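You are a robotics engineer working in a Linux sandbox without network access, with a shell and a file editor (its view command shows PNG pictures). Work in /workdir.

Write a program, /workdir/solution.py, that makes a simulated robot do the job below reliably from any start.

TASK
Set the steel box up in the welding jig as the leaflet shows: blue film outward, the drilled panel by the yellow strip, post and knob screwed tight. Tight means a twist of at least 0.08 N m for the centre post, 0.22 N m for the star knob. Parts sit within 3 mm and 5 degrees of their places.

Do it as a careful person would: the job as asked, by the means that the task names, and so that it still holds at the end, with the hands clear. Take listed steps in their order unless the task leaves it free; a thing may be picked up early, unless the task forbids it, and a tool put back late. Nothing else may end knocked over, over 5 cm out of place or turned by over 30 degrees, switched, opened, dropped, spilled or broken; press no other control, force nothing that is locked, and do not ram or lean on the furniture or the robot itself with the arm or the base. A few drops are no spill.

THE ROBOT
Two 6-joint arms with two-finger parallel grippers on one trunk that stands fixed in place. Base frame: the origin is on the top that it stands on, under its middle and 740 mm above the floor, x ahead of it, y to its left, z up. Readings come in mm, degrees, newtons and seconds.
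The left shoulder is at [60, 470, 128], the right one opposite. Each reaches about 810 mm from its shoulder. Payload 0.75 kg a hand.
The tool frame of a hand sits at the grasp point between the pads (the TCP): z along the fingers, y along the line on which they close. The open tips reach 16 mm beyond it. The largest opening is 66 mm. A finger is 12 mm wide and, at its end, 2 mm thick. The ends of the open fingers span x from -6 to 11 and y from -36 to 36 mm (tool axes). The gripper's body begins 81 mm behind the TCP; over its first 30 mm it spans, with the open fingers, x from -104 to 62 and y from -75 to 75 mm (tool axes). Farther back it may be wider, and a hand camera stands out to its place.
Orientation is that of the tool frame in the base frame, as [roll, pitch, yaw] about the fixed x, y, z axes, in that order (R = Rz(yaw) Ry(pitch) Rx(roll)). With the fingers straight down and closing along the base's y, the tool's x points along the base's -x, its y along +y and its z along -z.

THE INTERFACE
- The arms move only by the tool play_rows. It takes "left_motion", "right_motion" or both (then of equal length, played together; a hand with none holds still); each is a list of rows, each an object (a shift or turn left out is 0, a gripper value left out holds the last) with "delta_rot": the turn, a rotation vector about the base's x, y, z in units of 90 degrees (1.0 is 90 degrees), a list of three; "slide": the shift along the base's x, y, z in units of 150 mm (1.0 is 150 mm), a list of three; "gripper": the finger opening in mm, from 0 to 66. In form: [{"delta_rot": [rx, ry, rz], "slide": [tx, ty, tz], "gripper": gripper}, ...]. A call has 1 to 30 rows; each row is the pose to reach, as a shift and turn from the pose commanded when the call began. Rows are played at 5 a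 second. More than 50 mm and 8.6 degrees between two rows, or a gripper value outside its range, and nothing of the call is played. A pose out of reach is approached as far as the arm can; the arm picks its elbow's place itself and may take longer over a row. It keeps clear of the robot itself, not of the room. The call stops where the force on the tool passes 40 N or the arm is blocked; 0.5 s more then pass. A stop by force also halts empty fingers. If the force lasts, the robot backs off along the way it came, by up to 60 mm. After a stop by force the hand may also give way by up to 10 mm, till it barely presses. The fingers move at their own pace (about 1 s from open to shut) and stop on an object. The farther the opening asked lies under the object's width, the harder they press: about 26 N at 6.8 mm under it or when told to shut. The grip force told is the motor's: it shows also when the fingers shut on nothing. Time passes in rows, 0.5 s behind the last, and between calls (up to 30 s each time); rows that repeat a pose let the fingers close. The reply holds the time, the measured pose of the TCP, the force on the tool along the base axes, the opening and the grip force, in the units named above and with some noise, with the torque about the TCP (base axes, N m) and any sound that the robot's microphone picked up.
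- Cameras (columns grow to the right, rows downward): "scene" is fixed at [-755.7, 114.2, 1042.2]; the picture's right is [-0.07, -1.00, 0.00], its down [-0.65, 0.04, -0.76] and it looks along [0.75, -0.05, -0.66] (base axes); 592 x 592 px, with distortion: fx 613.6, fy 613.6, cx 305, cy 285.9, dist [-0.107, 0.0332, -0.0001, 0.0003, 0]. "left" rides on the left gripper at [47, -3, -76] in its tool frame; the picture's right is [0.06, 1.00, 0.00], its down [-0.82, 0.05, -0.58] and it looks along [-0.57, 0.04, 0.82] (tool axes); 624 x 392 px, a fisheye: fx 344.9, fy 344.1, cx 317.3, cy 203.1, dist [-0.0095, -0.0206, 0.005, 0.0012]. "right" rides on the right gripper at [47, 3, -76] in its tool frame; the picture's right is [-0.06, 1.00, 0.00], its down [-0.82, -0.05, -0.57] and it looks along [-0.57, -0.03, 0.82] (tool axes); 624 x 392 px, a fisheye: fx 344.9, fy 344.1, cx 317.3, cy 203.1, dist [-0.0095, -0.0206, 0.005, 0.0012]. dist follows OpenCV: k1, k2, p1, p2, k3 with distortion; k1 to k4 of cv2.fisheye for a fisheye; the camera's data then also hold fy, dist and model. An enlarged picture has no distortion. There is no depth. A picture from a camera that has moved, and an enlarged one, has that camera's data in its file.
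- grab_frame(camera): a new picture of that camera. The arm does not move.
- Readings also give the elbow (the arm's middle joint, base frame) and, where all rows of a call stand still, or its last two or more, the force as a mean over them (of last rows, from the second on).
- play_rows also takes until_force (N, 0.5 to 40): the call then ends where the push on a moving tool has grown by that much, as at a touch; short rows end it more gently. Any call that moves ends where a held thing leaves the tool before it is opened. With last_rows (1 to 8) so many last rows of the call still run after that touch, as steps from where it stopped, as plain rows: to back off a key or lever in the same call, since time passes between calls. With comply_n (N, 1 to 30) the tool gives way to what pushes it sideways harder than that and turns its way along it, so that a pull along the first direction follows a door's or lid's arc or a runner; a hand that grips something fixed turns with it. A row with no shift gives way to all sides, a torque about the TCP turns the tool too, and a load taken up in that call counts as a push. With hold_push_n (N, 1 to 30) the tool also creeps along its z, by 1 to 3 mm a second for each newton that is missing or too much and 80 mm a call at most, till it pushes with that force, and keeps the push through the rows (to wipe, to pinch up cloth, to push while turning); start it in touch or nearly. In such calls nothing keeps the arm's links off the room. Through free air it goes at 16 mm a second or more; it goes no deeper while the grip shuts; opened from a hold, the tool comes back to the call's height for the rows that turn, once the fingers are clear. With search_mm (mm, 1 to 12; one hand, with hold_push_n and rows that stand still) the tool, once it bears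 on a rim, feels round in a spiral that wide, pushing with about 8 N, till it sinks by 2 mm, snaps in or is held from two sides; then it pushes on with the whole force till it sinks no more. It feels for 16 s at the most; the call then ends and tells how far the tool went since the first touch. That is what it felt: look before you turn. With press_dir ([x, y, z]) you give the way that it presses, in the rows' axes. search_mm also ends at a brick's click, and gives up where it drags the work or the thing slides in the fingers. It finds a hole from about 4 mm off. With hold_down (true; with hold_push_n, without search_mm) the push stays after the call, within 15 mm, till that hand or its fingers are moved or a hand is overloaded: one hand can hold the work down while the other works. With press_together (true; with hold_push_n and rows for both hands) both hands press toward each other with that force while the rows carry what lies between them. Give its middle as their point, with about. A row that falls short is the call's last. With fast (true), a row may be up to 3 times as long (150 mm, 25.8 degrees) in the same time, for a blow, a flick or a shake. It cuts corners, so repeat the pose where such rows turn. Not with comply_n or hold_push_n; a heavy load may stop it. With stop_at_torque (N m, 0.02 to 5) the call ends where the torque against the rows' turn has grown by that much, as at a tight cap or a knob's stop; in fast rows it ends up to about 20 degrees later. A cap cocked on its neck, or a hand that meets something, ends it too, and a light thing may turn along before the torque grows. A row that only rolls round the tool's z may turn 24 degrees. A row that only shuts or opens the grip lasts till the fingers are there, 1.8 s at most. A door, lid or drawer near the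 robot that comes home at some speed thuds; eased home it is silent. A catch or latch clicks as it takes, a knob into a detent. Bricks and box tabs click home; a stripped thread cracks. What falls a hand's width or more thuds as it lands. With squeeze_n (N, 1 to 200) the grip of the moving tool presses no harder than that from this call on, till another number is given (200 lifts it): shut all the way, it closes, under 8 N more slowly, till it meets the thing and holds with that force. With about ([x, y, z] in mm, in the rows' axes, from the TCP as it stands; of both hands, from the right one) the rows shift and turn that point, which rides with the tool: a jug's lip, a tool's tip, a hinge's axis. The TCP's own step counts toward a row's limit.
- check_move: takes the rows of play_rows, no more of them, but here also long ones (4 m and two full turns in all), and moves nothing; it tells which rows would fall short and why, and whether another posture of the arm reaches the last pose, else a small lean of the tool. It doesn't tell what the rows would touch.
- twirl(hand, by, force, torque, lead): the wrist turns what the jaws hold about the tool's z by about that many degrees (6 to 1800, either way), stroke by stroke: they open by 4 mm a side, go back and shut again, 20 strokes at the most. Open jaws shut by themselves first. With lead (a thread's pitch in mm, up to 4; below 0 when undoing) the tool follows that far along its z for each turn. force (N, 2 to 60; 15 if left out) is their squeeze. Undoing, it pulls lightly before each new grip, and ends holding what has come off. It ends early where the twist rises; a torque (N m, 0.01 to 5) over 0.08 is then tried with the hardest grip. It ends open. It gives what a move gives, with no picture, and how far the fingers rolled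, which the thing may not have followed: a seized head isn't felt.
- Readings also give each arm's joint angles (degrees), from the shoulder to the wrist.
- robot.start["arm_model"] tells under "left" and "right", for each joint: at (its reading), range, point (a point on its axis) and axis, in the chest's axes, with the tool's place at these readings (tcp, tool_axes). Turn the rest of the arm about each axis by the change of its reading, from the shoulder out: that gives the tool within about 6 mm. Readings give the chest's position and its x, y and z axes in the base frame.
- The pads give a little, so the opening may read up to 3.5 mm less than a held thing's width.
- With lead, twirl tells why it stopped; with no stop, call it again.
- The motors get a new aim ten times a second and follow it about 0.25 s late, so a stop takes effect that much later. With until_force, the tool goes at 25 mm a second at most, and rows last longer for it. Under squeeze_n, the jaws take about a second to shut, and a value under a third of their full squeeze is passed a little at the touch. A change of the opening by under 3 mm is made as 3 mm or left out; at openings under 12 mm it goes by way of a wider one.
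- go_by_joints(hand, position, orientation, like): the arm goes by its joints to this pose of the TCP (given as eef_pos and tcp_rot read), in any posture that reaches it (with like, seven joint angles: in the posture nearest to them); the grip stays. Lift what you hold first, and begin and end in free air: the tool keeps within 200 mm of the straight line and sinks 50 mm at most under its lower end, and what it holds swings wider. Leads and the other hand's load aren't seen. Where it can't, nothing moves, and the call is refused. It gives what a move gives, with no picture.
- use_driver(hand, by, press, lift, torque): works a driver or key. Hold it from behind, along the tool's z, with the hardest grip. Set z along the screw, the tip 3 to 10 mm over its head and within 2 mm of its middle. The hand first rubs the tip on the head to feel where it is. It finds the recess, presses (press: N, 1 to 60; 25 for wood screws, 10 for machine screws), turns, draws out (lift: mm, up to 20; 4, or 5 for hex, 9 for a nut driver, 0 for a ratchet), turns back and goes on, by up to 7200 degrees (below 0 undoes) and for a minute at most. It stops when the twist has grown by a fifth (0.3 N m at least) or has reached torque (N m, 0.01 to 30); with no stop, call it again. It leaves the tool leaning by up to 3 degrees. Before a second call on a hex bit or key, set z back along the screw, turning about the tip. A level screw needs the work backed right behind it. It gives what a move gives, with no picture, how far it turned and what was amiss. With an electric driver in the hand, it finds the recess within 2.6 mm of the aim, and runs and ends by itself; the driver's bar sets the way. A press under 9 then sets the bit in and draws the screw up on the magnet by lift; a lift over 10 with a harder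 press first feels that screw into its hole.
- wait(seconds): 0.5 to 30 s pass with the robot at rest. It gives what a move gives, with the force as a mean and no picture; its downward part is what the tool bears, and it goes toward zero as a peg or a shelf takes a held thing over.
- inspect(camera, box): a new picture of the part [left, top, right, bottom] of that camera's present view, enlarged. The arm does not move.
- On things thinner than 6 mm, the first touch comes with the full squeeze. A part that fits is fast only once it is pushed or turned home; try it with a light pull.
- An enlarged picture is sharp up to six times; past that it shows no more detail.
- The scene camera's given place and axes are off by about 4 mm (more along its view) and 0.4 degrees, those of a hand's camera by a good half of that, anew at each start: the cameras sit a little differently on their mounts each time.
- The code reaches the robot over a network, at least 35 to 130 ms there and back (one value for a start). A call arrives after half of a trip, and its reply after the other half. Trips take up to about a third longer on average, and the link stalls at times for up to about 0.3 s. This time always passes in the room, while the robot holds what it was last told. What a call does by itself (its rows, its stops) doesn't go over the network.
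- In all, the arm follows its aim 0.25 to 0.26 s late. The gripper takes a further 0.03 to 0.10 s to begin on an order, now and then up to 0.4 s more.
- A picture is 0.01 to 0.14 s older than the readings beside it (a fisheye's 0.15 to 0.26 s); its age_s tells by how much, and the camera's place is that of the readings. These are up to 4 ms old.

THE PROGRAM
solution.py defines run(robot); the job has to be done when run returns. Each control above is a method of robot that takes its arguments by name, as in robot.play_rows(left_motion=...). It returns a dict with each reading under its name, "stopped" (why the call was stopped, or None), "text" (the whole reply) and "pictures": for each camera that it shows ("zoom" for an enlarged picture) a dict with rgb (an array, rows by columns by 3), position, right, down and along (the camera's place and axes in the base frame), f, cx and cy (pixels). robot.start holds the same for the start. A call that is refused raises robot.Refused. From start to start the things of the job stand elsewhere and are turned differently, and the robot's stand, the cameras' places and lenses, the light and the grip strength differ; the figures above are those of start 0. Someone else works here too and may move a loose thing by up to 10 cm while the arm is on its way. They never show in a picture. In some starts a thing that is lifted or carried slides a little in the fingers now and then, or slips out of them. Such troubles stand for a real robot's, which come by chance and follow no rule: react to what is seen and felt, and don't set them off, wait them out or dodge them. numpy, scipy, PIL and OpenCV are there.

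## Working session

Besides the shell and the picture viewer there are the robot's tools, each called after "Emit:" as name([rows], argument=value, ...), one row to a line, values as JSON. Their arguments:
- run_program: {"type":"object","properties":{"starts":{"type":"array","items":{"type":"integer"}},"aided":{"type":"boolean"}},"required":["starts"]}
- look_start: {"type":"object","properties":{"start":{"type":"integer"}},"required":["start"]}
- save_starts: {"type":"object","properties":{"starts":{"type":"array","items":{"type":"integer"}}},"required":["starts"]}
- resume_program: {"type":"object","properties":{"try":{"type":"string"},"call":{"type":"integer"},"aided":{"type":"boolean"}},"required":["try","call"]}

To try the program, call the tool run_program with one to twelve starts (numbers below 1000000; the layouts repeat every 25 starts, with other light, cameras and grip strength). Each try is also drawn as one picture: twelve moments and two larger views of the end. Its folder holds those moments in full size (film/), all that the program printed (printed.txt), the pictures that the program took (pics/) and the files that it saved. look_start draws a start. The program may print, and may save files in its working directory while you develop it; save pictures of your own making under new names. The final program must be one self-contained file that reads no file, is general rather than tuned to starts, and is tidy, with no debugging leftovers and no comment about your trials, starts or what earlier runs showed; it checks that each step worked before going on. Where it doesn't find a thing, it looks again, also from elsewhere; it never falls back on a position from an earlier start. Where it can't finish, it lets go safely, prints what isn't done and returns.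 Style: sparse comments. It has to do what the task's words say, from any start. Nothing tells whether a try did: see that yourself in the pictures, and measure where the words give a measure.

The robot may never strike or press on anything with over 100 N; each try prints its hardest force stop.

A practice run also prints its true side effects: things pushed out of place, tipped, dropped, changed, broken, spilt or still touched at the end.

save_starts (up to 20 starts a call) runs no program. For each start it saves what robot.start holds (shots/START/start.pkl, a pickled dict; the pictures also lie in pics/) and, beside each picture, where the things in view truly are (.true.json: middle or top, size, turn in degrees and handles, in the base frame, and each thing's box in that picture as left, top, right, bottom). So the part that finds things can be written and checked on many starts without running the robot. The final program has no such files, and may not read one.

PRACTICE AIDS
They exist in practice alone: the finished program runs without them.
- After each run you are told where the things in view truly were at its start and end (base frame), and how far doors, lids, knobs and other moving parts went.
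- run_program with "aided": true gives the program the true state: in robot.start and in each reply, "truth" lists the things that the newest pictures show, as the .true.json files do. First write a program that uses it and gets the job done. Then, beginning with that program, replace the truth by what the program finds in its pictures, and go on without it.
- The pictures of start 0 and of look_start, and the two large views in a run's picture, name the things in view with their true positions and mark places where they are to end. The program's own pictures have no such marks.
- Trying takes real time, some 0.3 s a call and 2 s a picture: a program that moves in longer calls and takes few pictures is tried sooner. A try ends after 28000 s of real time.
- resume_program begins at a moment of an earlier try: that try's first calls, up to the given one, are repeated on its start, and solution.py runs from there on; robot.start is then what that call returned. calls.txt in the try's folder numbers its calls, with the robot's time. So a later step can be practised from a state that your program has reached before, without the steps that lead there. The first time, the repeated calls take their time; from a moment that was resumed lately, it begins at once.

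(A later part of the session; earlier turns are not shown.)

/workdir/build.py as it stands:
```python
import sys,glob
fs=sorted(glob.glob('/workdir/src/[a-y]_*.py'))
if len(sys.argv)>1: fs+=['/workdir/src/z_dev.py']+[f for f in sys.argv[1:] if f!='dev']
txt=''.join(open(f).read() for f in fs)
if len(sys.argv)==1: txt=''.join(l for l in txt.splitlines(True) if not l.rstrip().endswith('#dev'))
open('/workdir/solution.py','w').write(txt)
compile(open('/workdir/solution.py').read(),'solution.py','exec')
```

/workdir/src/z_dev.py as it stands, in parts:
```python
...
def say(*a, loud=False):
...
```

```bash
cd /workdir; grep -E "wrench|rolled|opened|TIGHT" runs/049_start102/say.txt | cut -c1-170 | head -50
```

```text
159 v23 rolled True 124.51 0.06 14.80 [0.1 -0.3 0.2 0.0 -0.1 -0.1] [([315.0, 251.0, 77.0], -161.0, 0)]
161 v23 opened 812.84 0.00 [([315.0, 251.0, 77.0], -161.0, 0)]
181 v23 rolled True 124.60 0.08 14.80 [-0.1 -0.3 0.2 0.1 0.0 -0.1] [([315.0, 251.0, 76.0], -40.0, 0)]
183 v23 opened 572.84 0.00 [([315.0, 251.0, 76.0], -40.0, 0)]
200 v23 rolled True 124.63 0.03 14.70 [-0.2 -0.5 0.5 0.1 0.0 -0.1] [([315.0, 251.0, 75.0], 79.0, 0)]
202 v23 opened 333.10 0.00 [([315.0, 251.0, 75.0], 79.0, 0)]
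220 v23 rolled True 124.81 0.05 14.70 [0.3 -0.1 0.4 0.2 -0.2 -0.2] [([315.0, 251.0, 75.0], -159.0, 0)]
221 v23 opened 93.33 0.00 [([315.0, 251.0, 75.0], -159.0, 0)]
240 v23 rolled True -22.45 0.18 14.80 [0.7 -0.2 0.1 0.1 -0.1 -0.1] [([315.0, 251.0, 74.0], 113.0, 0)]
244 v23 wrench -16.09 0.13 14.80 [([315.0, 251.0, 74.0], 112.0, 0)]
247 v23 wrench -9.92 0.09 14.70 [([315.0, 251.0, 74.0], 112.0, 0)]
250 v23 wrench -3.92 0.10 14.80 [([315.0, 251.0, 74.0], 112.0, 0)]
254 v23 wrench 1.72 0.15 14.80 [([315.0, 251.0, 74.0], 112.0, 0)]
257 v23 wrench 7.93 0.13 14.70 [([315.0, 251.0, 74.0], 110.0, 0)]
260 v23 wrench 14.01 0.09 14.70 [([315.0, 251.0, 74.0], 110.0, 0)]
264 v23 wrench 20.07 0.13 14.80 [([315.0, 251.0, 74.0], 110.0, 0)]
265 v23 opened -41.96 0.12 [([315.0, 251.0, 74.0], 110.0, 0)]
267 v24 TIGHT centre post 0.12
942 v112 rolled True 124.50 0.06 34.80 [0.3 -1.3 1.0 -0.1 0.1 0.1] [([314.0, 251.0, 142.0], 78.0, 0)]
944 v112 opened 2012.53 0.00 [([315.0, 251.0, 142.0], 78.0, 0)]
962 v112 rolled True 124.59 0.12 34.80 [-0.2 -1.7 1.1 -0.3 0.2 0.1] [([315.0, 251.0, 141.0], -162.0, 0)]
963 v112 opened 1772.80 0.00 [([315.0, 251.0, 141.0], -162.0, 0)]
983 v112 rolled True 124.48 0.05 34.80 [0.2 -1.4 1.5 -0.2 0.1 0.1] [([314.0, 251.0, 140.0], -42.0, 0)]
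985 v112 opened 1533.05 0.00 [([315.0, 251.0, 140.0], -42.0, 0)]
1007 v112 rolled True 124.42 0.08 34.80 [0.5 -1.4 1.5 -0.2 0.0 0.1] [([314.0, 251.0, 139.0], 78.0, 0)]
1008 v112 opened 1293.35 0.00 [([315.0, 251.0, 139.0], 78.0, 0)]
1027 v112 rolled True 124.39 0.08 34.80 [0.4 -1.4 1.3 -0.1 0.3 0.1] [([314.0, 251.0, 138.0], -161.0, 0)]
1029 v112 opened 1053.94 0.00 [([315.0, 251.0, 138.0], -161.0, 0)]
1048 v112 rolled True 124.48 0.09 34.90 [0.1 -1.4 0.3 -0.0 0.2 -0.0] [([314.0, 251.0, 137.0], -41.0, 0)]
1049 v112 opened 814.61 0.00 [([315.0, 251.0, 137.0], -41.0, 0)]
1067 v112 rolled True 124.73 0.11 34.90 [0.1 -1.8 0.6 -0.0 0.2 -0.1] [([314.0, 251.0, 137.0], 79.0, 0)]
1069 v112 opened 574.60 0.00 [([315.0, 251.0, 137.0], 79.0, 0)]
1088 v112 rolled True 124.82 0.07 34.90 [0.8 -1.2 0.9 0.1 0.2 0.1] [([315.0, 251.0, 136.0], -161.0, 0)]
1090 v112 opened 334.76 0.00 [([315.0, 251.0, 136.0], -161.0, 0)]
1111 v112 rolled True 124.64 0.16 34.90 [0.2 -1.6 0.5 0.1 0.2 -0.1] [([314.0, 251.0, 135.0], -41.0, 0)]
1113 v112 opened 94.99 0.00 [([315.0, 251.0, 135.0], -41.0, 0)]
1125 v112 rolled False -64.39 -0.26 34.90 [1.3 -0.8 0.2 0.1 0.1 0.1] [([315.0, 251.0, 135.0], -92.0, 0)]
1129 v112 wrench -59.55 0.11 34.90 [([315.0, 251.0, 135.0], -97.0, 0)]
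1132 v112 wrench -53.66 0.18 34.90 [([315.0, 251.0, 135.0], -103.0, 0)]
1135 v112 wrench -47.82 0.15 34.90 [([315.0, 251.0, 135.0], -109.0, 0)]
1139 v112 wrench -41.83 0.19 34.90 [([315.0, 251.0, 135.0], -115.0, 0)]
1142 v112 wrench -35.74 0.16 34.90 [([315.0, 251.0, 135.0], -121.0, 0)]
1145 v112 wrench -29.92 0.21 34.90 [([315.0, 251.0, 135.0], -126.0, 0)]
1149 v112 wrench -23.89 0.23 34.90 [([315.0, 251.0, 135.0], -132.0, 0)]
1150 v112 opened 3.61 0.22 [([315.0, 251.0, 135.0], -132.0, 0)]
1157 v112 rolled True -143.91 -0.03 34.90 [0.2 0.4 0.4 0.5 0.3 -0.0] [([315.0, 251.0, 135.0], -132.0, 0)]
1160 v112 wrench -138.59 0.20 34.90 [([315.0, 251.0, 135.0], -138.0, 0)]
1164 v112 wrench -132.79 0.25 34.90 [([315.0, 251.0, 135.0], -143.0, 0)]
1167 v112 wrench -126.68 0.24 34.90 [([315.0, 251.0, 135.0], -149.0, 0)]
1170 v112 wrench -120.63 0.29 34.90 [([315.0, 251.0, 135.0], -155.0, 0)]
```

```bash
cd /workdir; python3 build.py; awk 'length>125 {print FILENAME": "FNR": "length}' src/[a-y]*.py | wc -l; awk 'length>120' solution.py | wc -l; awk 'length>125 {print FNR": "$0}' solution.py; wc solution.py; grep -n "#" solution.py
```

```text
15
27
608:     handles = [Handle((0, 0, 19.5 + rise), rz(a) @ Y, 24, 7, cost) for a in ANY_WAY for rise, cost in ((0, 0), (3, 0.5), (5, 2))]
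615:     handles += [Handle((0, 0, 3 - abs(skew) / 9), X, 19, 2.5, 2.2 + abs(skew) / 12, skew=Y * skew) for skew in range(-18, 19, 6)]
1025:                 step += np.linalg.solve(used.T @ used + 0.2 * np.eye(6), used.T @ (self.miss(T, point, step) / within) - 0.2 * step)
1271:         return refine([view], panel.shape, panel.T @ pose(R=rot(X * turn)), (1.5, 0.7, 0.1, 1, 0.05, 0.7), (6, 4, 3, 2), others)
1357:             if area < 3.5 * size and spot[0] > -170 and norm(spot[:2] - world.shoulder[:2]) < 880 and top in [0] + world.levels(spot, thing):
1370:             if new and fit.share > 0.55 + 0.1 * min(2, doubts) and fit.count > 40 and coloured(view, thing, fit.T, others) > 0.4:
1630:         return vec(obstacles.around(T, balls), obstacles.around_arm(q, arm.shoulder), apply(T, balls[:, :3])[:, 2].min() - 28)
1635:         return all((clearance(a + (b - a) * s) >= np.minimum(first + widening * n * s, last + widening * n * (1 - s)).clip(max=margin)).all()
1640:         near = [backward(shifted(T, 35 * d), arm.shoulder) for d in [-T[:3, 2]] + [rz(a) @ X + Z / 2 for a in range(0, 360, 45)]]
1740:         return bend + 5 / (1.5 + reach) + 3 / (room - 5) + (lean(poses[0]) / 40) ** 2 + (penalty if penalty < 4 else math.inf)
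1788:         """Seats where a part can be taken anew for its goal, in the first so many of its rests; then with less room to spare."""
1809:                 poses = [P for P in poses if self.takes_well(part, P, upright, reaches_goal, 4.5 if manner is CAREFUL else 8)]
1905:                 T = self.overhead(point, bearing + turn + side % -180 * self.arm.mirror, tilt, bearing + side * self.arm.mirror)
  2562  15891 120578 solution.py
204:# The first two joints are held to where the left arm clears its own base.
598:    # A block the wrong way round still matches along its slot.
794:    # Each joint's tilt (6 x 3), its sag (6), the tool's shift (3), the camera's tilt (3), the jig's x, y and yaw.
999:        # The robot passes over very small changes of the command; a slight roll makes it take them up.
1005:        # An almost straight elbow comes to rest anywhere, and its neighbours make up for it.
1261:    # A slight tilt of a small thing is more often a trick of the picture, the more so where its side is dark.
1772:                    # Where the fingers reach the table first, the part is let go that little above it.
2120:        # A panel shows the hand's camera little more than its edge, too little to tell a slide by.
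2184:            # The outstretched arm strays by more than a small part allows.
2301:            # An end that lies too far out rides high on a corner foot of the jig, or slips askew past it.
2307:            # The higher lip rides on a panel.
2497:        # The fingers meet the knob between its lobes.
```

```bash
cd /workdir; cat > t88.py <<'E'
import glob,pickle,re,numpy as np,sys
from scipy.spatial.transform import Rotation
for d in sorted(glob.glob('runs/04[0-9]_start*')):
    try: L=pickle.load(open(d+'/log.pkl','rb'))['log']
    except Exception: continue
    M=[e for e in L if e['kind']=='move' and e['tag']=='screw' and e['t']<600]
    if not M: continue
    fw=[];bk=[];wr=[];g=[]
    for a,b in zip(M,M[1:]):
        dq=b['q'][5]-a['q'][5]; tw=-b['T'][:3,2]@np.array(b['M'])
        if dq>100 and b['opening']<17: fw.append(tw); g.append(b['grip'])
        if dq<-100: bk.append(tw)
    s=open(d+'/say.txt').read()
    s=s[:s.find('TIGHT centre')+40]
    w=[float(x) for x in re.findall(r'wrench \S+ (\S+)',s)]
    y=[float(x) for x in re.findall(r'wrench .*\], (\S+), \d+\)',s)]
    y0=re.findall(r'TRUTH centre post \[.*\] y(\S+)',s)
    r=re.findall(r'rolled (\w+) (\S+) (\S+) .*\], (\S+), \d+\)',s)
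    t=re.findall(r'TIGHT centre post (\S+)',s)
    print(d[5:],'grip %.1f'%np.mean(g),'fw %.3f'%np.mean(fw[:4]),'bk %.3f'%np.mean(bk[:4]),'wr %.3f n%d'%(np.mean(w[1:] or w),len(w)),t,'yaw',y0[:1],r[-1][0][0] if r else '',r[-1][3] if r else '',y[-1:] )
E
python3 t88.py
```

```text
040_start21 grip 20.1 fw 0.061 bk -0.073 wr 0.148 n7 ['0.16'] yaw ['119'] T 130.0 [117.0]
040_start24 grip 28.8 fw 0.057 bk -0.045 wr 0.193 n7 ['0.21'] yaw ['84'] F 90.0 [83.0]
040_start49 grip 33.0 fw 0.071 bk -0.042 wr 0.196 n6 ['0.22'] yaw ['84'] F 88.0 [84.0]
040_start6 grip 32.1 fw 0.103 bk -0.060 wr 0.210 n2 ['0.23'] yaw ['91'] F 97.0 [91.0]
041_start76 grip 33.0 fw 0.083 bk -0.040 wr 0.197 n7 ['0.22'] yaw ['-79'] F -70.0 [-79.0]
041_start77 grip 22.1 fw 0.060 bk -0.040 wr 0.125 n14 ['0.12'] yaw ['106'] T 111.0 [111.0]
041_start78 grip 32.1 fw 0.065 bk -0.050 wr 0.235 n3 ['0.24'] yaw ['103'] F 110.0 [103.0]
041_start79 grip 21.1 fw 0.068 bk -0.042 wr 0.157 n7 ['0.16'] yaw ['121'] T 131.0 [120.0]
041_start80 grip 24.4 fw 0.093 bk -0.085 wr 0.182 n7 ['0.18'] yaw ['81'] F 89.0 [81.0]
041_start82 grip 33.0 fw 0.068 bk -0.072 wr 0.190 n7 ['0.23'] yaw ['79'] F 88.0 [79.0]
041_start83 grip 31.2 fw 0.090 bk -0.093 wr 0.245 n3 ['0.25'] yaw ['67'] T 70.0 [53.0]
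041_start84 grip 30.1 fw 0.078 bk -0.045 wr 0.163 n7 ['0.18'] yaw ['84'] F 93.0 [85.0]
041_start85 grip 33.0 fw 0.068 bk -0.068 wr 0.188 n5 ['0.23'] yaw ['89'] T 91.0 [89.0]
041_start86 grip 21.0 fw 0.085 bk -0.058 wr 0.175 n7 ['0.19'] yaw ['-102'] F -94.0 [-103.0]
041_start87 grip 23.9 fw 0.101 bk -0.045 wr 0.250 n2 ['0.23'] yaw ['-101'] T -95.0 [-102.0]
042_start88 grip 24.9 fw 0.100 bk -0.060 wr 0.153 n7 ['0.16'] yaw ['-39'] T -38.0 [-50.0]
042_start89 grip 32.9 fw 0.070 bk -0.060 wr 0.175 n5 ['0.23'] yaw ['119'] F 127.0 [118.0]
042_start90 grip 33.4 fw 0.050 bk -0.040 wr 0.190 n7 ['0.19'] yaw ['75'] F 83.0 [75.0]
042_start92 grip 33.0 fw 0.105 bk -0.088 wr 0.182 n7 ['0.21'] yaw ['98'] T 107.0 [98.0]
042_start93 grip 32.9 fw 0.087 bk -0.042 wr 0.210 n2 ['0.23'] yaw ['117'] F 121.0 [118.0]
042_start94 grip 22.0 fw 0.055 bk -0.058 wr 0.147 n7 ['0.15'] yaw ['97'] T 107.0 [97.0]
042_start95 grip 26.1 fw 0.040 bk -0.050 wr 0.172 n7 ['0.19'] yaw ['109'] F 115.0 [111.0]
042_start97 grip 33.1 fw 0.085 bk -0.055 wr 0.158 n7 ['0.17'] yaw ['112'] F 113.0 [112.0]
042_start98 grip 24.9 fw 0.088 bk -0.040 wr 0.110 n7 ['0.13'] yaw ['90'] T 99.0 [94.0]
043_start45 grip 33.0 fw 0.048 bk -0.055 wr 0.245 n3 ['0.25'] yaw ['111'] F 117.0 [111.0]
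043_start46 grip 20.1 fw 0.070 bk -0.060 wr 0.157 n7 ['0.17'] yaw ['119'] T 131.0 [121.0]
043_start47 grip 33.2 fw 0.085 bk -0.055 wr 0.155 n7 ['0.16'] yaw ['112'] T 115.0 [112.0]
043_start48 grip 32.7 fw 0.057 bk -0.040 wr 0.153 n7 ['0.15'] yaw ['89'] F 93.0 [89.0]
043_start52 grip 33.2 fw 0.075 bk -0.037 wr 0.155 n7 ['0.16'] yaw ['107'] F 117.0 [108.0]
043_start53 grip 29.0 fw 0.060 bk -0.055 wr 0.188 n6 ['0.23'] yaw ['103'] F 108.0 [102.0]
043_start54 grip 25.1 fw 0.067 bk -0.050 wr 0.140 n7 ['0.14'] yaw ['120'] T 131.0 [125.0]
043_start67 grip 33.1 fw 0.078 bk -0.042 wr 0.225 n3 ['0.22'] yaw ['99'] T 106.0 [99.0]
043_start91 grip 26.0 fw 0.081 bk -0.045 wr 0.127 n7 ['0.12'] yaw ['-112'] T -104.0 [-109.0]
043_start92 grip 33.0 fw 0.087 bk -0.070 wr 0.183 n7 ['0.19'] yaw ['98'] T 108.0 [97.0]
046_start46 grip 20.2 fw 0.095 bk -0.035 wr 0.157 n7 ['0.18'] yaw ['111'] T 123.0 [118.0]
046_start57 grip 22.1 fw 0.080 bk -0.085 wr 0.172 n7 ['0.20'] yaw ['95'] T 107.0 [97.0]
046_start58 grip 33.0 fw 0.111 bk -0.083 wr 0.180 n7 ['0.18'] yaw ['-142'] T -139.0 [-142.0]
046_start59 grip 30.8 fw 0.048 bk -0.075 wr 0.204 n6 ['0.23'] yaw ['84'] F 134.0 [129.0]
046_start60 grip 22.9 fw 0.075 bk -0.060 wr 0.137 n7 ['0.15'] yaw ['88'] F 93.0 [88.0]
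046_start61 grip 33.0 fw 0.073 bk -0.045 wr 0.225 n3 ['0.23'] yaw ['34'] F 44.0 [34.0]
046_start62 grip 31.9 fw 0.065 bk -0.045 wr 0.217 n7 ['0.27'] yaw ['-103'] T -95.0 [-103.0]
046_start63 grip 33.1 fw 0.063 bk -0.065 wr 0.260 n2 ['0.24'] yaw ['108'] F 117.0 [108.0]
046_start64 grip 30.0 fw 0.068 bk -0.038 wr 0.147 n7 ['0.15'] yaw ['120'] T 131.0 [119.0]
046_start65 grip 33.2 fw 0.093 bk -0.053 wr 0.163 n7 ['0.18'] yaw ['75'] T 76.0 [59.0]
047_start66 grip 32.1 fw 0.100 bk -0.035 wr 0.153 n7 ['0.15'] yaw ['-52'] T -52.0 [-67.0]
047_start68 grip 30.1 fw 0.100 bk -0.045 wr 0.270 n2 ['0.23'] yaw ['109'] F 122.0 [116.0]
047_start69 grip 33.0 fw 0.065 bk -0.055 wr 0.192 n7 ['0.23'] yaw ['101'] F 109.0 [101.0]
047_start70 grip 33.0 fw 0.088 bk -0.040 wr 0.220 n6 ['0.25'] yaw ['110'] F 117.0 [110.0]
047_start71 grip 25.9 fw 0.055 bk -0.057 wr 0.143 n7 ['0.15'] yaw ['118'] T 128.0 [118.0]
047_start72 grip 33.0 fw 0.060 bk -0.055 wr 0.220 n2 ['0.22'] yaw ['111'] F 116.0 [111.0]
047_start73 grip 31.1 fw 0.055 bk -0.052 wr 0.132 n7 ['0.14'] yaw ['88'] F 92.0 [89.0]
047_start74 grip 33.0 fw 0.070 bk -0.045 wr 0.165 n7 ['0.16'] yaw ['84'] T -93.0 [-99.0]
047_start81 grip 21.8 fw 0.105 bk -0.070 wr 0.175 n7 ['0.18'] yaw ['-60'] T -51.0 [-61.0]
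047_start96 grip 27.1 fw 0.085 bk -0.052 wr 0.170 n7 ['0.18'] yaw ['117'] F 128.0 [117.0]
049_start100 grip 30.9 fw 0.073 bk -0.073 wr 0.178 n7 ['0.19'] yaw ['-105'] T -97.0 [-105.0]
049_start101 grip 28.0 fw 0.068 bk -0.042 wr 0.240 n3 ['0.24'] yaw ['-79'] F -72.0 [-79.0]
049_start102 grip 24.8 fw 0.050 bk -0.037 wr 0.115 n7 ['0.12'] yaw ['106'] T 113.0 [110.0]
049_start103 grip 20.8 fw 0.063 bk -0.057 wr 0.165 n7 ['0.18'] yaw ['102'] F 113.0 [106.0]
049_start104 grip 23.9 fw 0.070 bk -0.060 wr 0.170 n7 ['0.18'] yaw ['118'] T 130.0 [120.0]
049_start105 grip 32.9 fw 0.068 bk -0.053 wr 0.235 n3 ['0.23'] yaw ['-70'] F -62.0 [-70.0]
049_start106 grip 33.1 fw 0.073 bk -0.040 wr 0.187 n7 ['0.19'] yaw ['90'] F 92.0 [90.0]
049_start107 grip 31.1 fw 0.093 bk -0.037 wr 0.175 n7 ['0.17'] yaw ['79'] T 80.0 [64.0]
049_start108 grip 32.9 fw 0.090 bk -0.023 wr 0.220 n3 ['0.22'] yaw ['67'] T 69.0 [52.0]
049_start109 grip 33.1 fw 0.085 bk -0.053 wr 0.193 n7 ['0.20'] yaw ['-106'] F -101.0 [-108.0]
```

```bash
cd /workdir; cat > t89.py <<'E'
import glob,pickle,re,numpy as np,sys,collections
B=collections.defaultdict(list)
for d in sorted(glob.glob('runs/04[0-9]_start*')):
    try: s=open(d+'/say.txt').read()
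    except Exception: continue
    s=s[:s.find('TIGHT centre')+40]
    y0=re.findall(r'TRUTH centre post \[.*\] y(\S+)',s)
    R=re.findall(r'(rolled \w+|wrench) (\S+) (\S+) .*\], (\S+), \d+\)',s)
    if not y0 or not R: continue
    y0=float(y0[0]); 
    sh=[((float(r[3])-y0+180)%360-180,float(r[2]),r[0],float(r[1])) for r in R]
    k=[i for i,r in enumerate(sh) if r[2]=='wrench'][0]-1
    print(d[5:].replace('_start','_'),sh[k][2][7],' '.join('%d:%.2f'%(a,t) for a,t,_,_ in sh[k:]))
E
python3 t89.py
```

```text
040_21 T 11:0.14 8:0.14 5:0.13 -1:0.19 -2:0.11 -2:0.14 -2:0.13 -2:0.19
040_24 F 6:-0.20 3:0.20 -1:0.21 -1:0.22 -1:0.13 -1:0.19 -1:0.19 -1:0.22
040_49 F 4:0.08 0:0.19 0:0.19 0:0.19 0:0.15 0:0.22 0:0.23
040_6 F 6:-0.12 1:0.24 0:0.21
041_75 T 8:0.15 6:0.19 1:0.15 -1:0.22 -1:0.15 -1:0.14 -1:0.19 -1:0.22
041_76 F 9:-0.20 5:0.20 0:0.20 0:0.24 0:0.18 0:0.13 0:0.19 0:0.24
041_77 T 7:0.14 6:0.14 6:0.11 6:0.12 6:0.09 5:0.13 5:0.09 5:0.10 5:0.02 5:0.18 5:0.19 5:0.09 5:0.13 5:0.17 5:0.10 5:0.12
041_78 F 7:-0.15 3:0.19 0:0.24 0:0.23
041_79 T 10:0.14 7:0.20 2:0.14 -1:0.22 -1:0.12 -1:0.14 -1:0.16 -1:0.16
041_80 F 8:0.04 5:0.21 0:0.21 0:0.16 0:0.15 0:0.20 0:0.16 0:0.21
041_82 F 9:-0.18 6:0.15 0:0.13 0:0.19 0:0.17 0:0.20 0:0.23 0:0.22
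041_83 T 3:0.17 -3:0.19 -9:0.22 -14:0.27
041_84 F 9:-0.23 7:0.21 1:0.19 1:0.19 1:0.12 1:0.11 1:0.22 1:0.15
041_85 T 2:0.16 0:0.21 0:0.12 0:0.16 0:0.24 0:0.23
041_86 F 8:-0.10 5:0.14 0:0.17 -1:0.20 -1:0.16 -1:0.14 -1:0.22 -1:0.16
041_87 T 6:0.21 2:0.20 -1:0.25
042_88 T 1:0.12 -3:0.16 -3:0.10 -4:0.15 -7:0.19 -11:0.23 -11:0.14 -11:0.11
042_89 F 8:-0.19 6:0.15 6:0.11 3:0.14 -1:0.25 -1:0.20
042_90 F 8:-0.24 8:0.13 4:0.17 0:0.20 0:0.24 0:0.18 0:0.13 0:0.22
042_92 T 9:0.17 6:0.21 0:0.22 0:0.20 0:0.10 0:0.15 0:0.22 0:0.20
042_93 F 4:-0.24 1:0.25 1:0.21
042_94 T 10:0.14 7:0.14 2:0.18 0:0.16 0:0.16 0:0.08 0:0.15 0:0.15
042_95 F 6:-0.16 2:0.20 2:0.15 2:0.19 2:0.20 2:0.10 2:0.21 2:0.18
042_97 F 1:0.03 0:0.20 0:0.11 0:0.16 0:0.21 0:0.17 0:0.11 0:0.19
042_98 T 9:0.17 9:0.07 8:0.12 5:0.15 5:0.13 5:0.00 5:0.12 4:0.14
043_45 F 6:-0.22 1:0.15 0:0.28 0:0.21
043_46 T 12:0.12 8:0.15 4:0.15 2:0.16 2:0.12 2:0.17 2:0.18 2:0.16
043_47 T 3:0.15 0:0.20 0:0.13 0:0.13 0:0.20 0:0.18 0:0.11 0:0.18
043_48 F 4:-0.16 0:0.19 0:0.18 0:0.11 0:0.15 0:0.19 0:0.20 0:0.09
043_52 F 10:-0.10 5:0.14 1:0.20 1:0.20 1:0.09 1:0.13 1:0.16 1:0.15
043_53 F 5:0.07 0:0.13 -1:0.24 -1:0.16 -1:0.08 -1:0.25 -1:0.21
043_54 T 11:0.10 8:0.17 5:0.14 5:0.15 5:0.07 5:0.19 5:0.18 5:0.11
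043_67 T 7:0.16 3:0.18 0:0.22 0:0.23
043_91 T 8:0.15 8:0.12 8:0.15 5:0.18 5:0.13 5:0.08 5:0.11 3:0.11
043_92 T 10:0.19 6:0.16 1:0.21 -1:0.23 -1:0.12 -1:0.15 -1:0.20 -1:0.19
046_46 T 12:0.17 12:0.11 12:0.19 10:0.16 10:0.13 10:0.11 10:0.15 7:0.20
046_57 T 12:0.18 9:0.16 6:0.15 4:0.19 4:0.15 4:0.14 4:0.21 2:0.19
046_58 T 3:0.19 0:0.20 0:0.18 0:0.16 0:0.20 0:0.20 0:0.21 0:0.13
046_59 F 50:-0.23 46:0.16 45:0.19 46:0.22 46:0.14 45:0.20 45:0.27
046_60 F 5:-0.16 1:0.21 0:0.19 0:0.16 0:0.15 0:0.03 0:0.18 0:0.11
046_61 F 10:-0.19 6:0.17 1:0.19 0:0.26
046_62 T 8:0.17 4:0.23 0:0.19 0:0.22 0:0.21 0:0.15 0:0.27 0:0.26
046_63 F 9:-0.22 4:0.22 0:0.26
046_64 T 11:0.17 7:0.17 3:0.17 -1:0.19 -1:0.17 -1:0.09 -1:0.08 -1:0.18
046_65 T 1:0.14 -4:0.10 -4:0.14 -7:0.13 -10:0.15 -16:0.21 -16:0.18 -16:0.17
047_66 T 0:0.12 -5:0.14 -9:0.17 -14:0.17 -15:0.23 -15:0.05 -15:0.10 -15:0.20
047_68 F 13:-0.19 8:0.18 7:0.27
047_69 F 8:-0.17 4:0.18 0:0.12 0:0.24 0:0.18 0:0.14 0:0.26 0:0.21
047_70 F 7:-0.20 3:0.21 0:0.20 0:0.23 0:0.17 0:0.22 0:0.28
047_71 T 10:0.07 9:0.13 6:0.14 1:0.14 1:0.16 1:0.11 1:0.12 0:0.19
047_72 F 5:-0.15 1:0.22 0:0.22
047_73 F 4:-0.08 1:0.17 1:0.11 1:0.13 1:0.19 1:0.15 1:0.09 1:0.12
047_74 T -177:0.17 177:0.17 177:0.20 177:0.17 177:0.12 177:0.19 177:0.18 177:0.13
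047_81 T 9:0.18 6:0.22 3:0.16 -1:0.22 -1:0.16 -1:0.15 -1:0.20 -1:0.16
047_96 F 11:-0.13 10:0.14 8:0.15 4:0.18 0:0.20 0:0.16 0:0.16 0:0.17
049_100 T 8:0.14 6:0.17 2:0.20 0:0.16 0:0.17 0:0.15 0:0.21 0:0.18
049_101 F 7:0.09 3:0.18 0:0.23 0:0.25
049_102 T 7:0.18 6:0.13 6:0.09 6:0.10 6:0.15 4:0.13 4:0.09 4:0.13
049_103 F 11:-0.14 9:0.16 5:0.19 4:0.17 4:0.15 4:0.12 4:0.22 4:0.14
049_104 T 12:0.16 10:0.19 7:0.18 4:0.19 4:0.15 4:0.15 4:0.17 2:0.18
049_105 F 8:-0.24 3:0.16 0:0.24 0:0.23
049_106 F 2:-0.15 0:0.22 0:0.17 0:0.17 0:0.26 0:0.15 0:0.17 0:0.20
049_107 T 1:0.17 -3:0.15 -6:0.20 -10:0.18 -15:0.18 -15:0.18 -15:0.13 -15:0.18
049_108 T 2:0.22 -4:0.19 -10:0.22 -15:0.22
049_109 F 5:-0.17 4:0.14 2:0.16 -2:0.21 -2:0.23 -2:0.21 -2:0.15 -2:0.20
```

```bash
cd /workdir; for f in src/[a-y]*.py; do awk -v f=$(basename $f .py) 'length>120 && !/#dev$/ {print f":"FNR": "$0}' $f; done
```

```text
d_things:9:     """Rests are the ways a thing can lie, the handiest first, each with the turn after which it looks the same again."""
d_things:38:     """Two faces to pinch, with the tips so deep past their middle. The cost says how much less sure than others the hold is.
d_things:106:     handles = [Handle((0, 0, 19.5 + rise), rz(a) @ Y, 24, 7, cost) for a in ANY_WAY for rise, cost in ((0, 0), (3, 0.5), (5, 2))]
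d_things:112:     handles += [Handle((0, 0, 17.5), X, 40, 5, 1 + abs(skew) / 8, skew=Y * skew) for skew in (-12, 12, -24, 24, -36, 36)]
d_things:113:     handles += [Handle((0, 0, 3 - abs(skew) / 9), X, 19, 2.5, 2.2 + abs(skew) / 12, skew=Y * skew) for skew in range(-18, 19, 6)]
g_arm:133:         miss += miss[2] * np.clip(1.5 - last[2] / 40, 0, 1) * vec(0, 0.5, -1, 0, 0.5 * math.cos(math.radians(last[3])), 0)
g_arm:151:                 step += np.linalg.solve(used.T @ used + 0.2 * np.eye(6), used.T @ (self.miss(T, point, step) / within) - 0.2 * step)
h_find:155:         return refine([view], panel.shape, panel.T @ pose(R=rot(X * turn)), (1.5, 0.7, 0.1, 1, 0.05, 0.7), (6, 4, 3, 2), others)
h_find:242:             if area < 3.5 * size and spot[0] > -170 and norm(spot[:2] - world.shoulder[:2]) < 880 and top in [0] + world.levels(spot, thing):
h_find:255:             if new and fit.share > 0.55 + 0.1 * min(2, doubts) and fit.count > 40 and coloured(view, thing, fit.T, others) > 0.4:
h_find:291:     fit = best(refine(clearest(views, post, T, others, 3), post.shape, T, (5, 5, 0.3, 0.3, 0.3, 5), (5, 4, 3, 2), others,
i_world:101:         tops = [(self.board, 12.0), (self.jig, FEET + PLATE)] + [(self.cover, FEET + PLATE + 77)] * bool(self.cover.base)
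i_world:136:         self.R, self.centre, self.half, self.round = frames[:, :3, :3], frames[:, :3, 3], np.array(halves), np.array(rounds)
i_world:179:         return vec(obstacles.around(T, balls), obstacles.around_arm(q, arm.shoulder), apply(T, balls[:, :3])[:, 2].min() - 28)
i_world:184:         return all((clearance(a + (b - a) * s) >= np.minimum(first + widening * n * s, last + widening * n * (1 - s)).clip(max=margin)).all()
i_world:189:         near = [backward(shifted(T, 35 * d), arm.shoulder) for d in [-T[:3, 2]] + [rz(a) @ X + Z / 2 for a in range(0, 360, 45)]]
i_world:190:         return max((p for p in near if arm.slack(p) > 0 and passable(q, p, 0)), key=lambda p: clearance(p).min(), default=q)
j_plan:73:         return bend + 5 / (1.5 + reach) + 3 / (room - 5) + (lean(poses[0]) / 40) ** 2 + (penalty if penalty < 4 else math.inf)
j_plan:121:         """Seats where a part can be taken anew for its goal, in the first so many of its rests; then with less room to spare."""
j_plan:142:                 poses = [P for P in poses if self.takes_well(part, P, upright, reaches_goal, 4.5 if manner is CAREFUL else 8)]
k_eyes:69:                 T = self.overhead(point, bearing + turn + side % -180 * self.arm.mirror, tilt, bearing + side * self.arm.mirror)
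k_eyes:77:             views += self.view_from_above(self.arm.shoulder * (1, 1, 0) + rz(bearing * self.arm.mirror) @ X * distance, turn)
k_eyes:147:         fit = best(self.fit_stack(view, jig, T, LOOSE, (6, 6, 4, 3, 2)) for _, T in sorted(tries, key=lambda t: -t[0])[:2])
k_eyes:207:                    for T in [w.rack.T] + [T for _, T in search(view, w.group(w.rack), w.rack.T, reach, yaws, others)[:2]])
k_eyes:223:             if thing is not part and (thing.base or norm(thing.centre - part.centre) > thing.radius + 150 or visible < 0.3):
k_eyes:239:             if fit.share > (0.46 if thing in (w.post, w.knob) else 0.62) and (thing is part or gap(fit.T, thing.T)[0] < 20):
m_job:35:         """A part's pose in the jig, near a place; None if it does not show. If it seems amiss, a second picture decides."""
```

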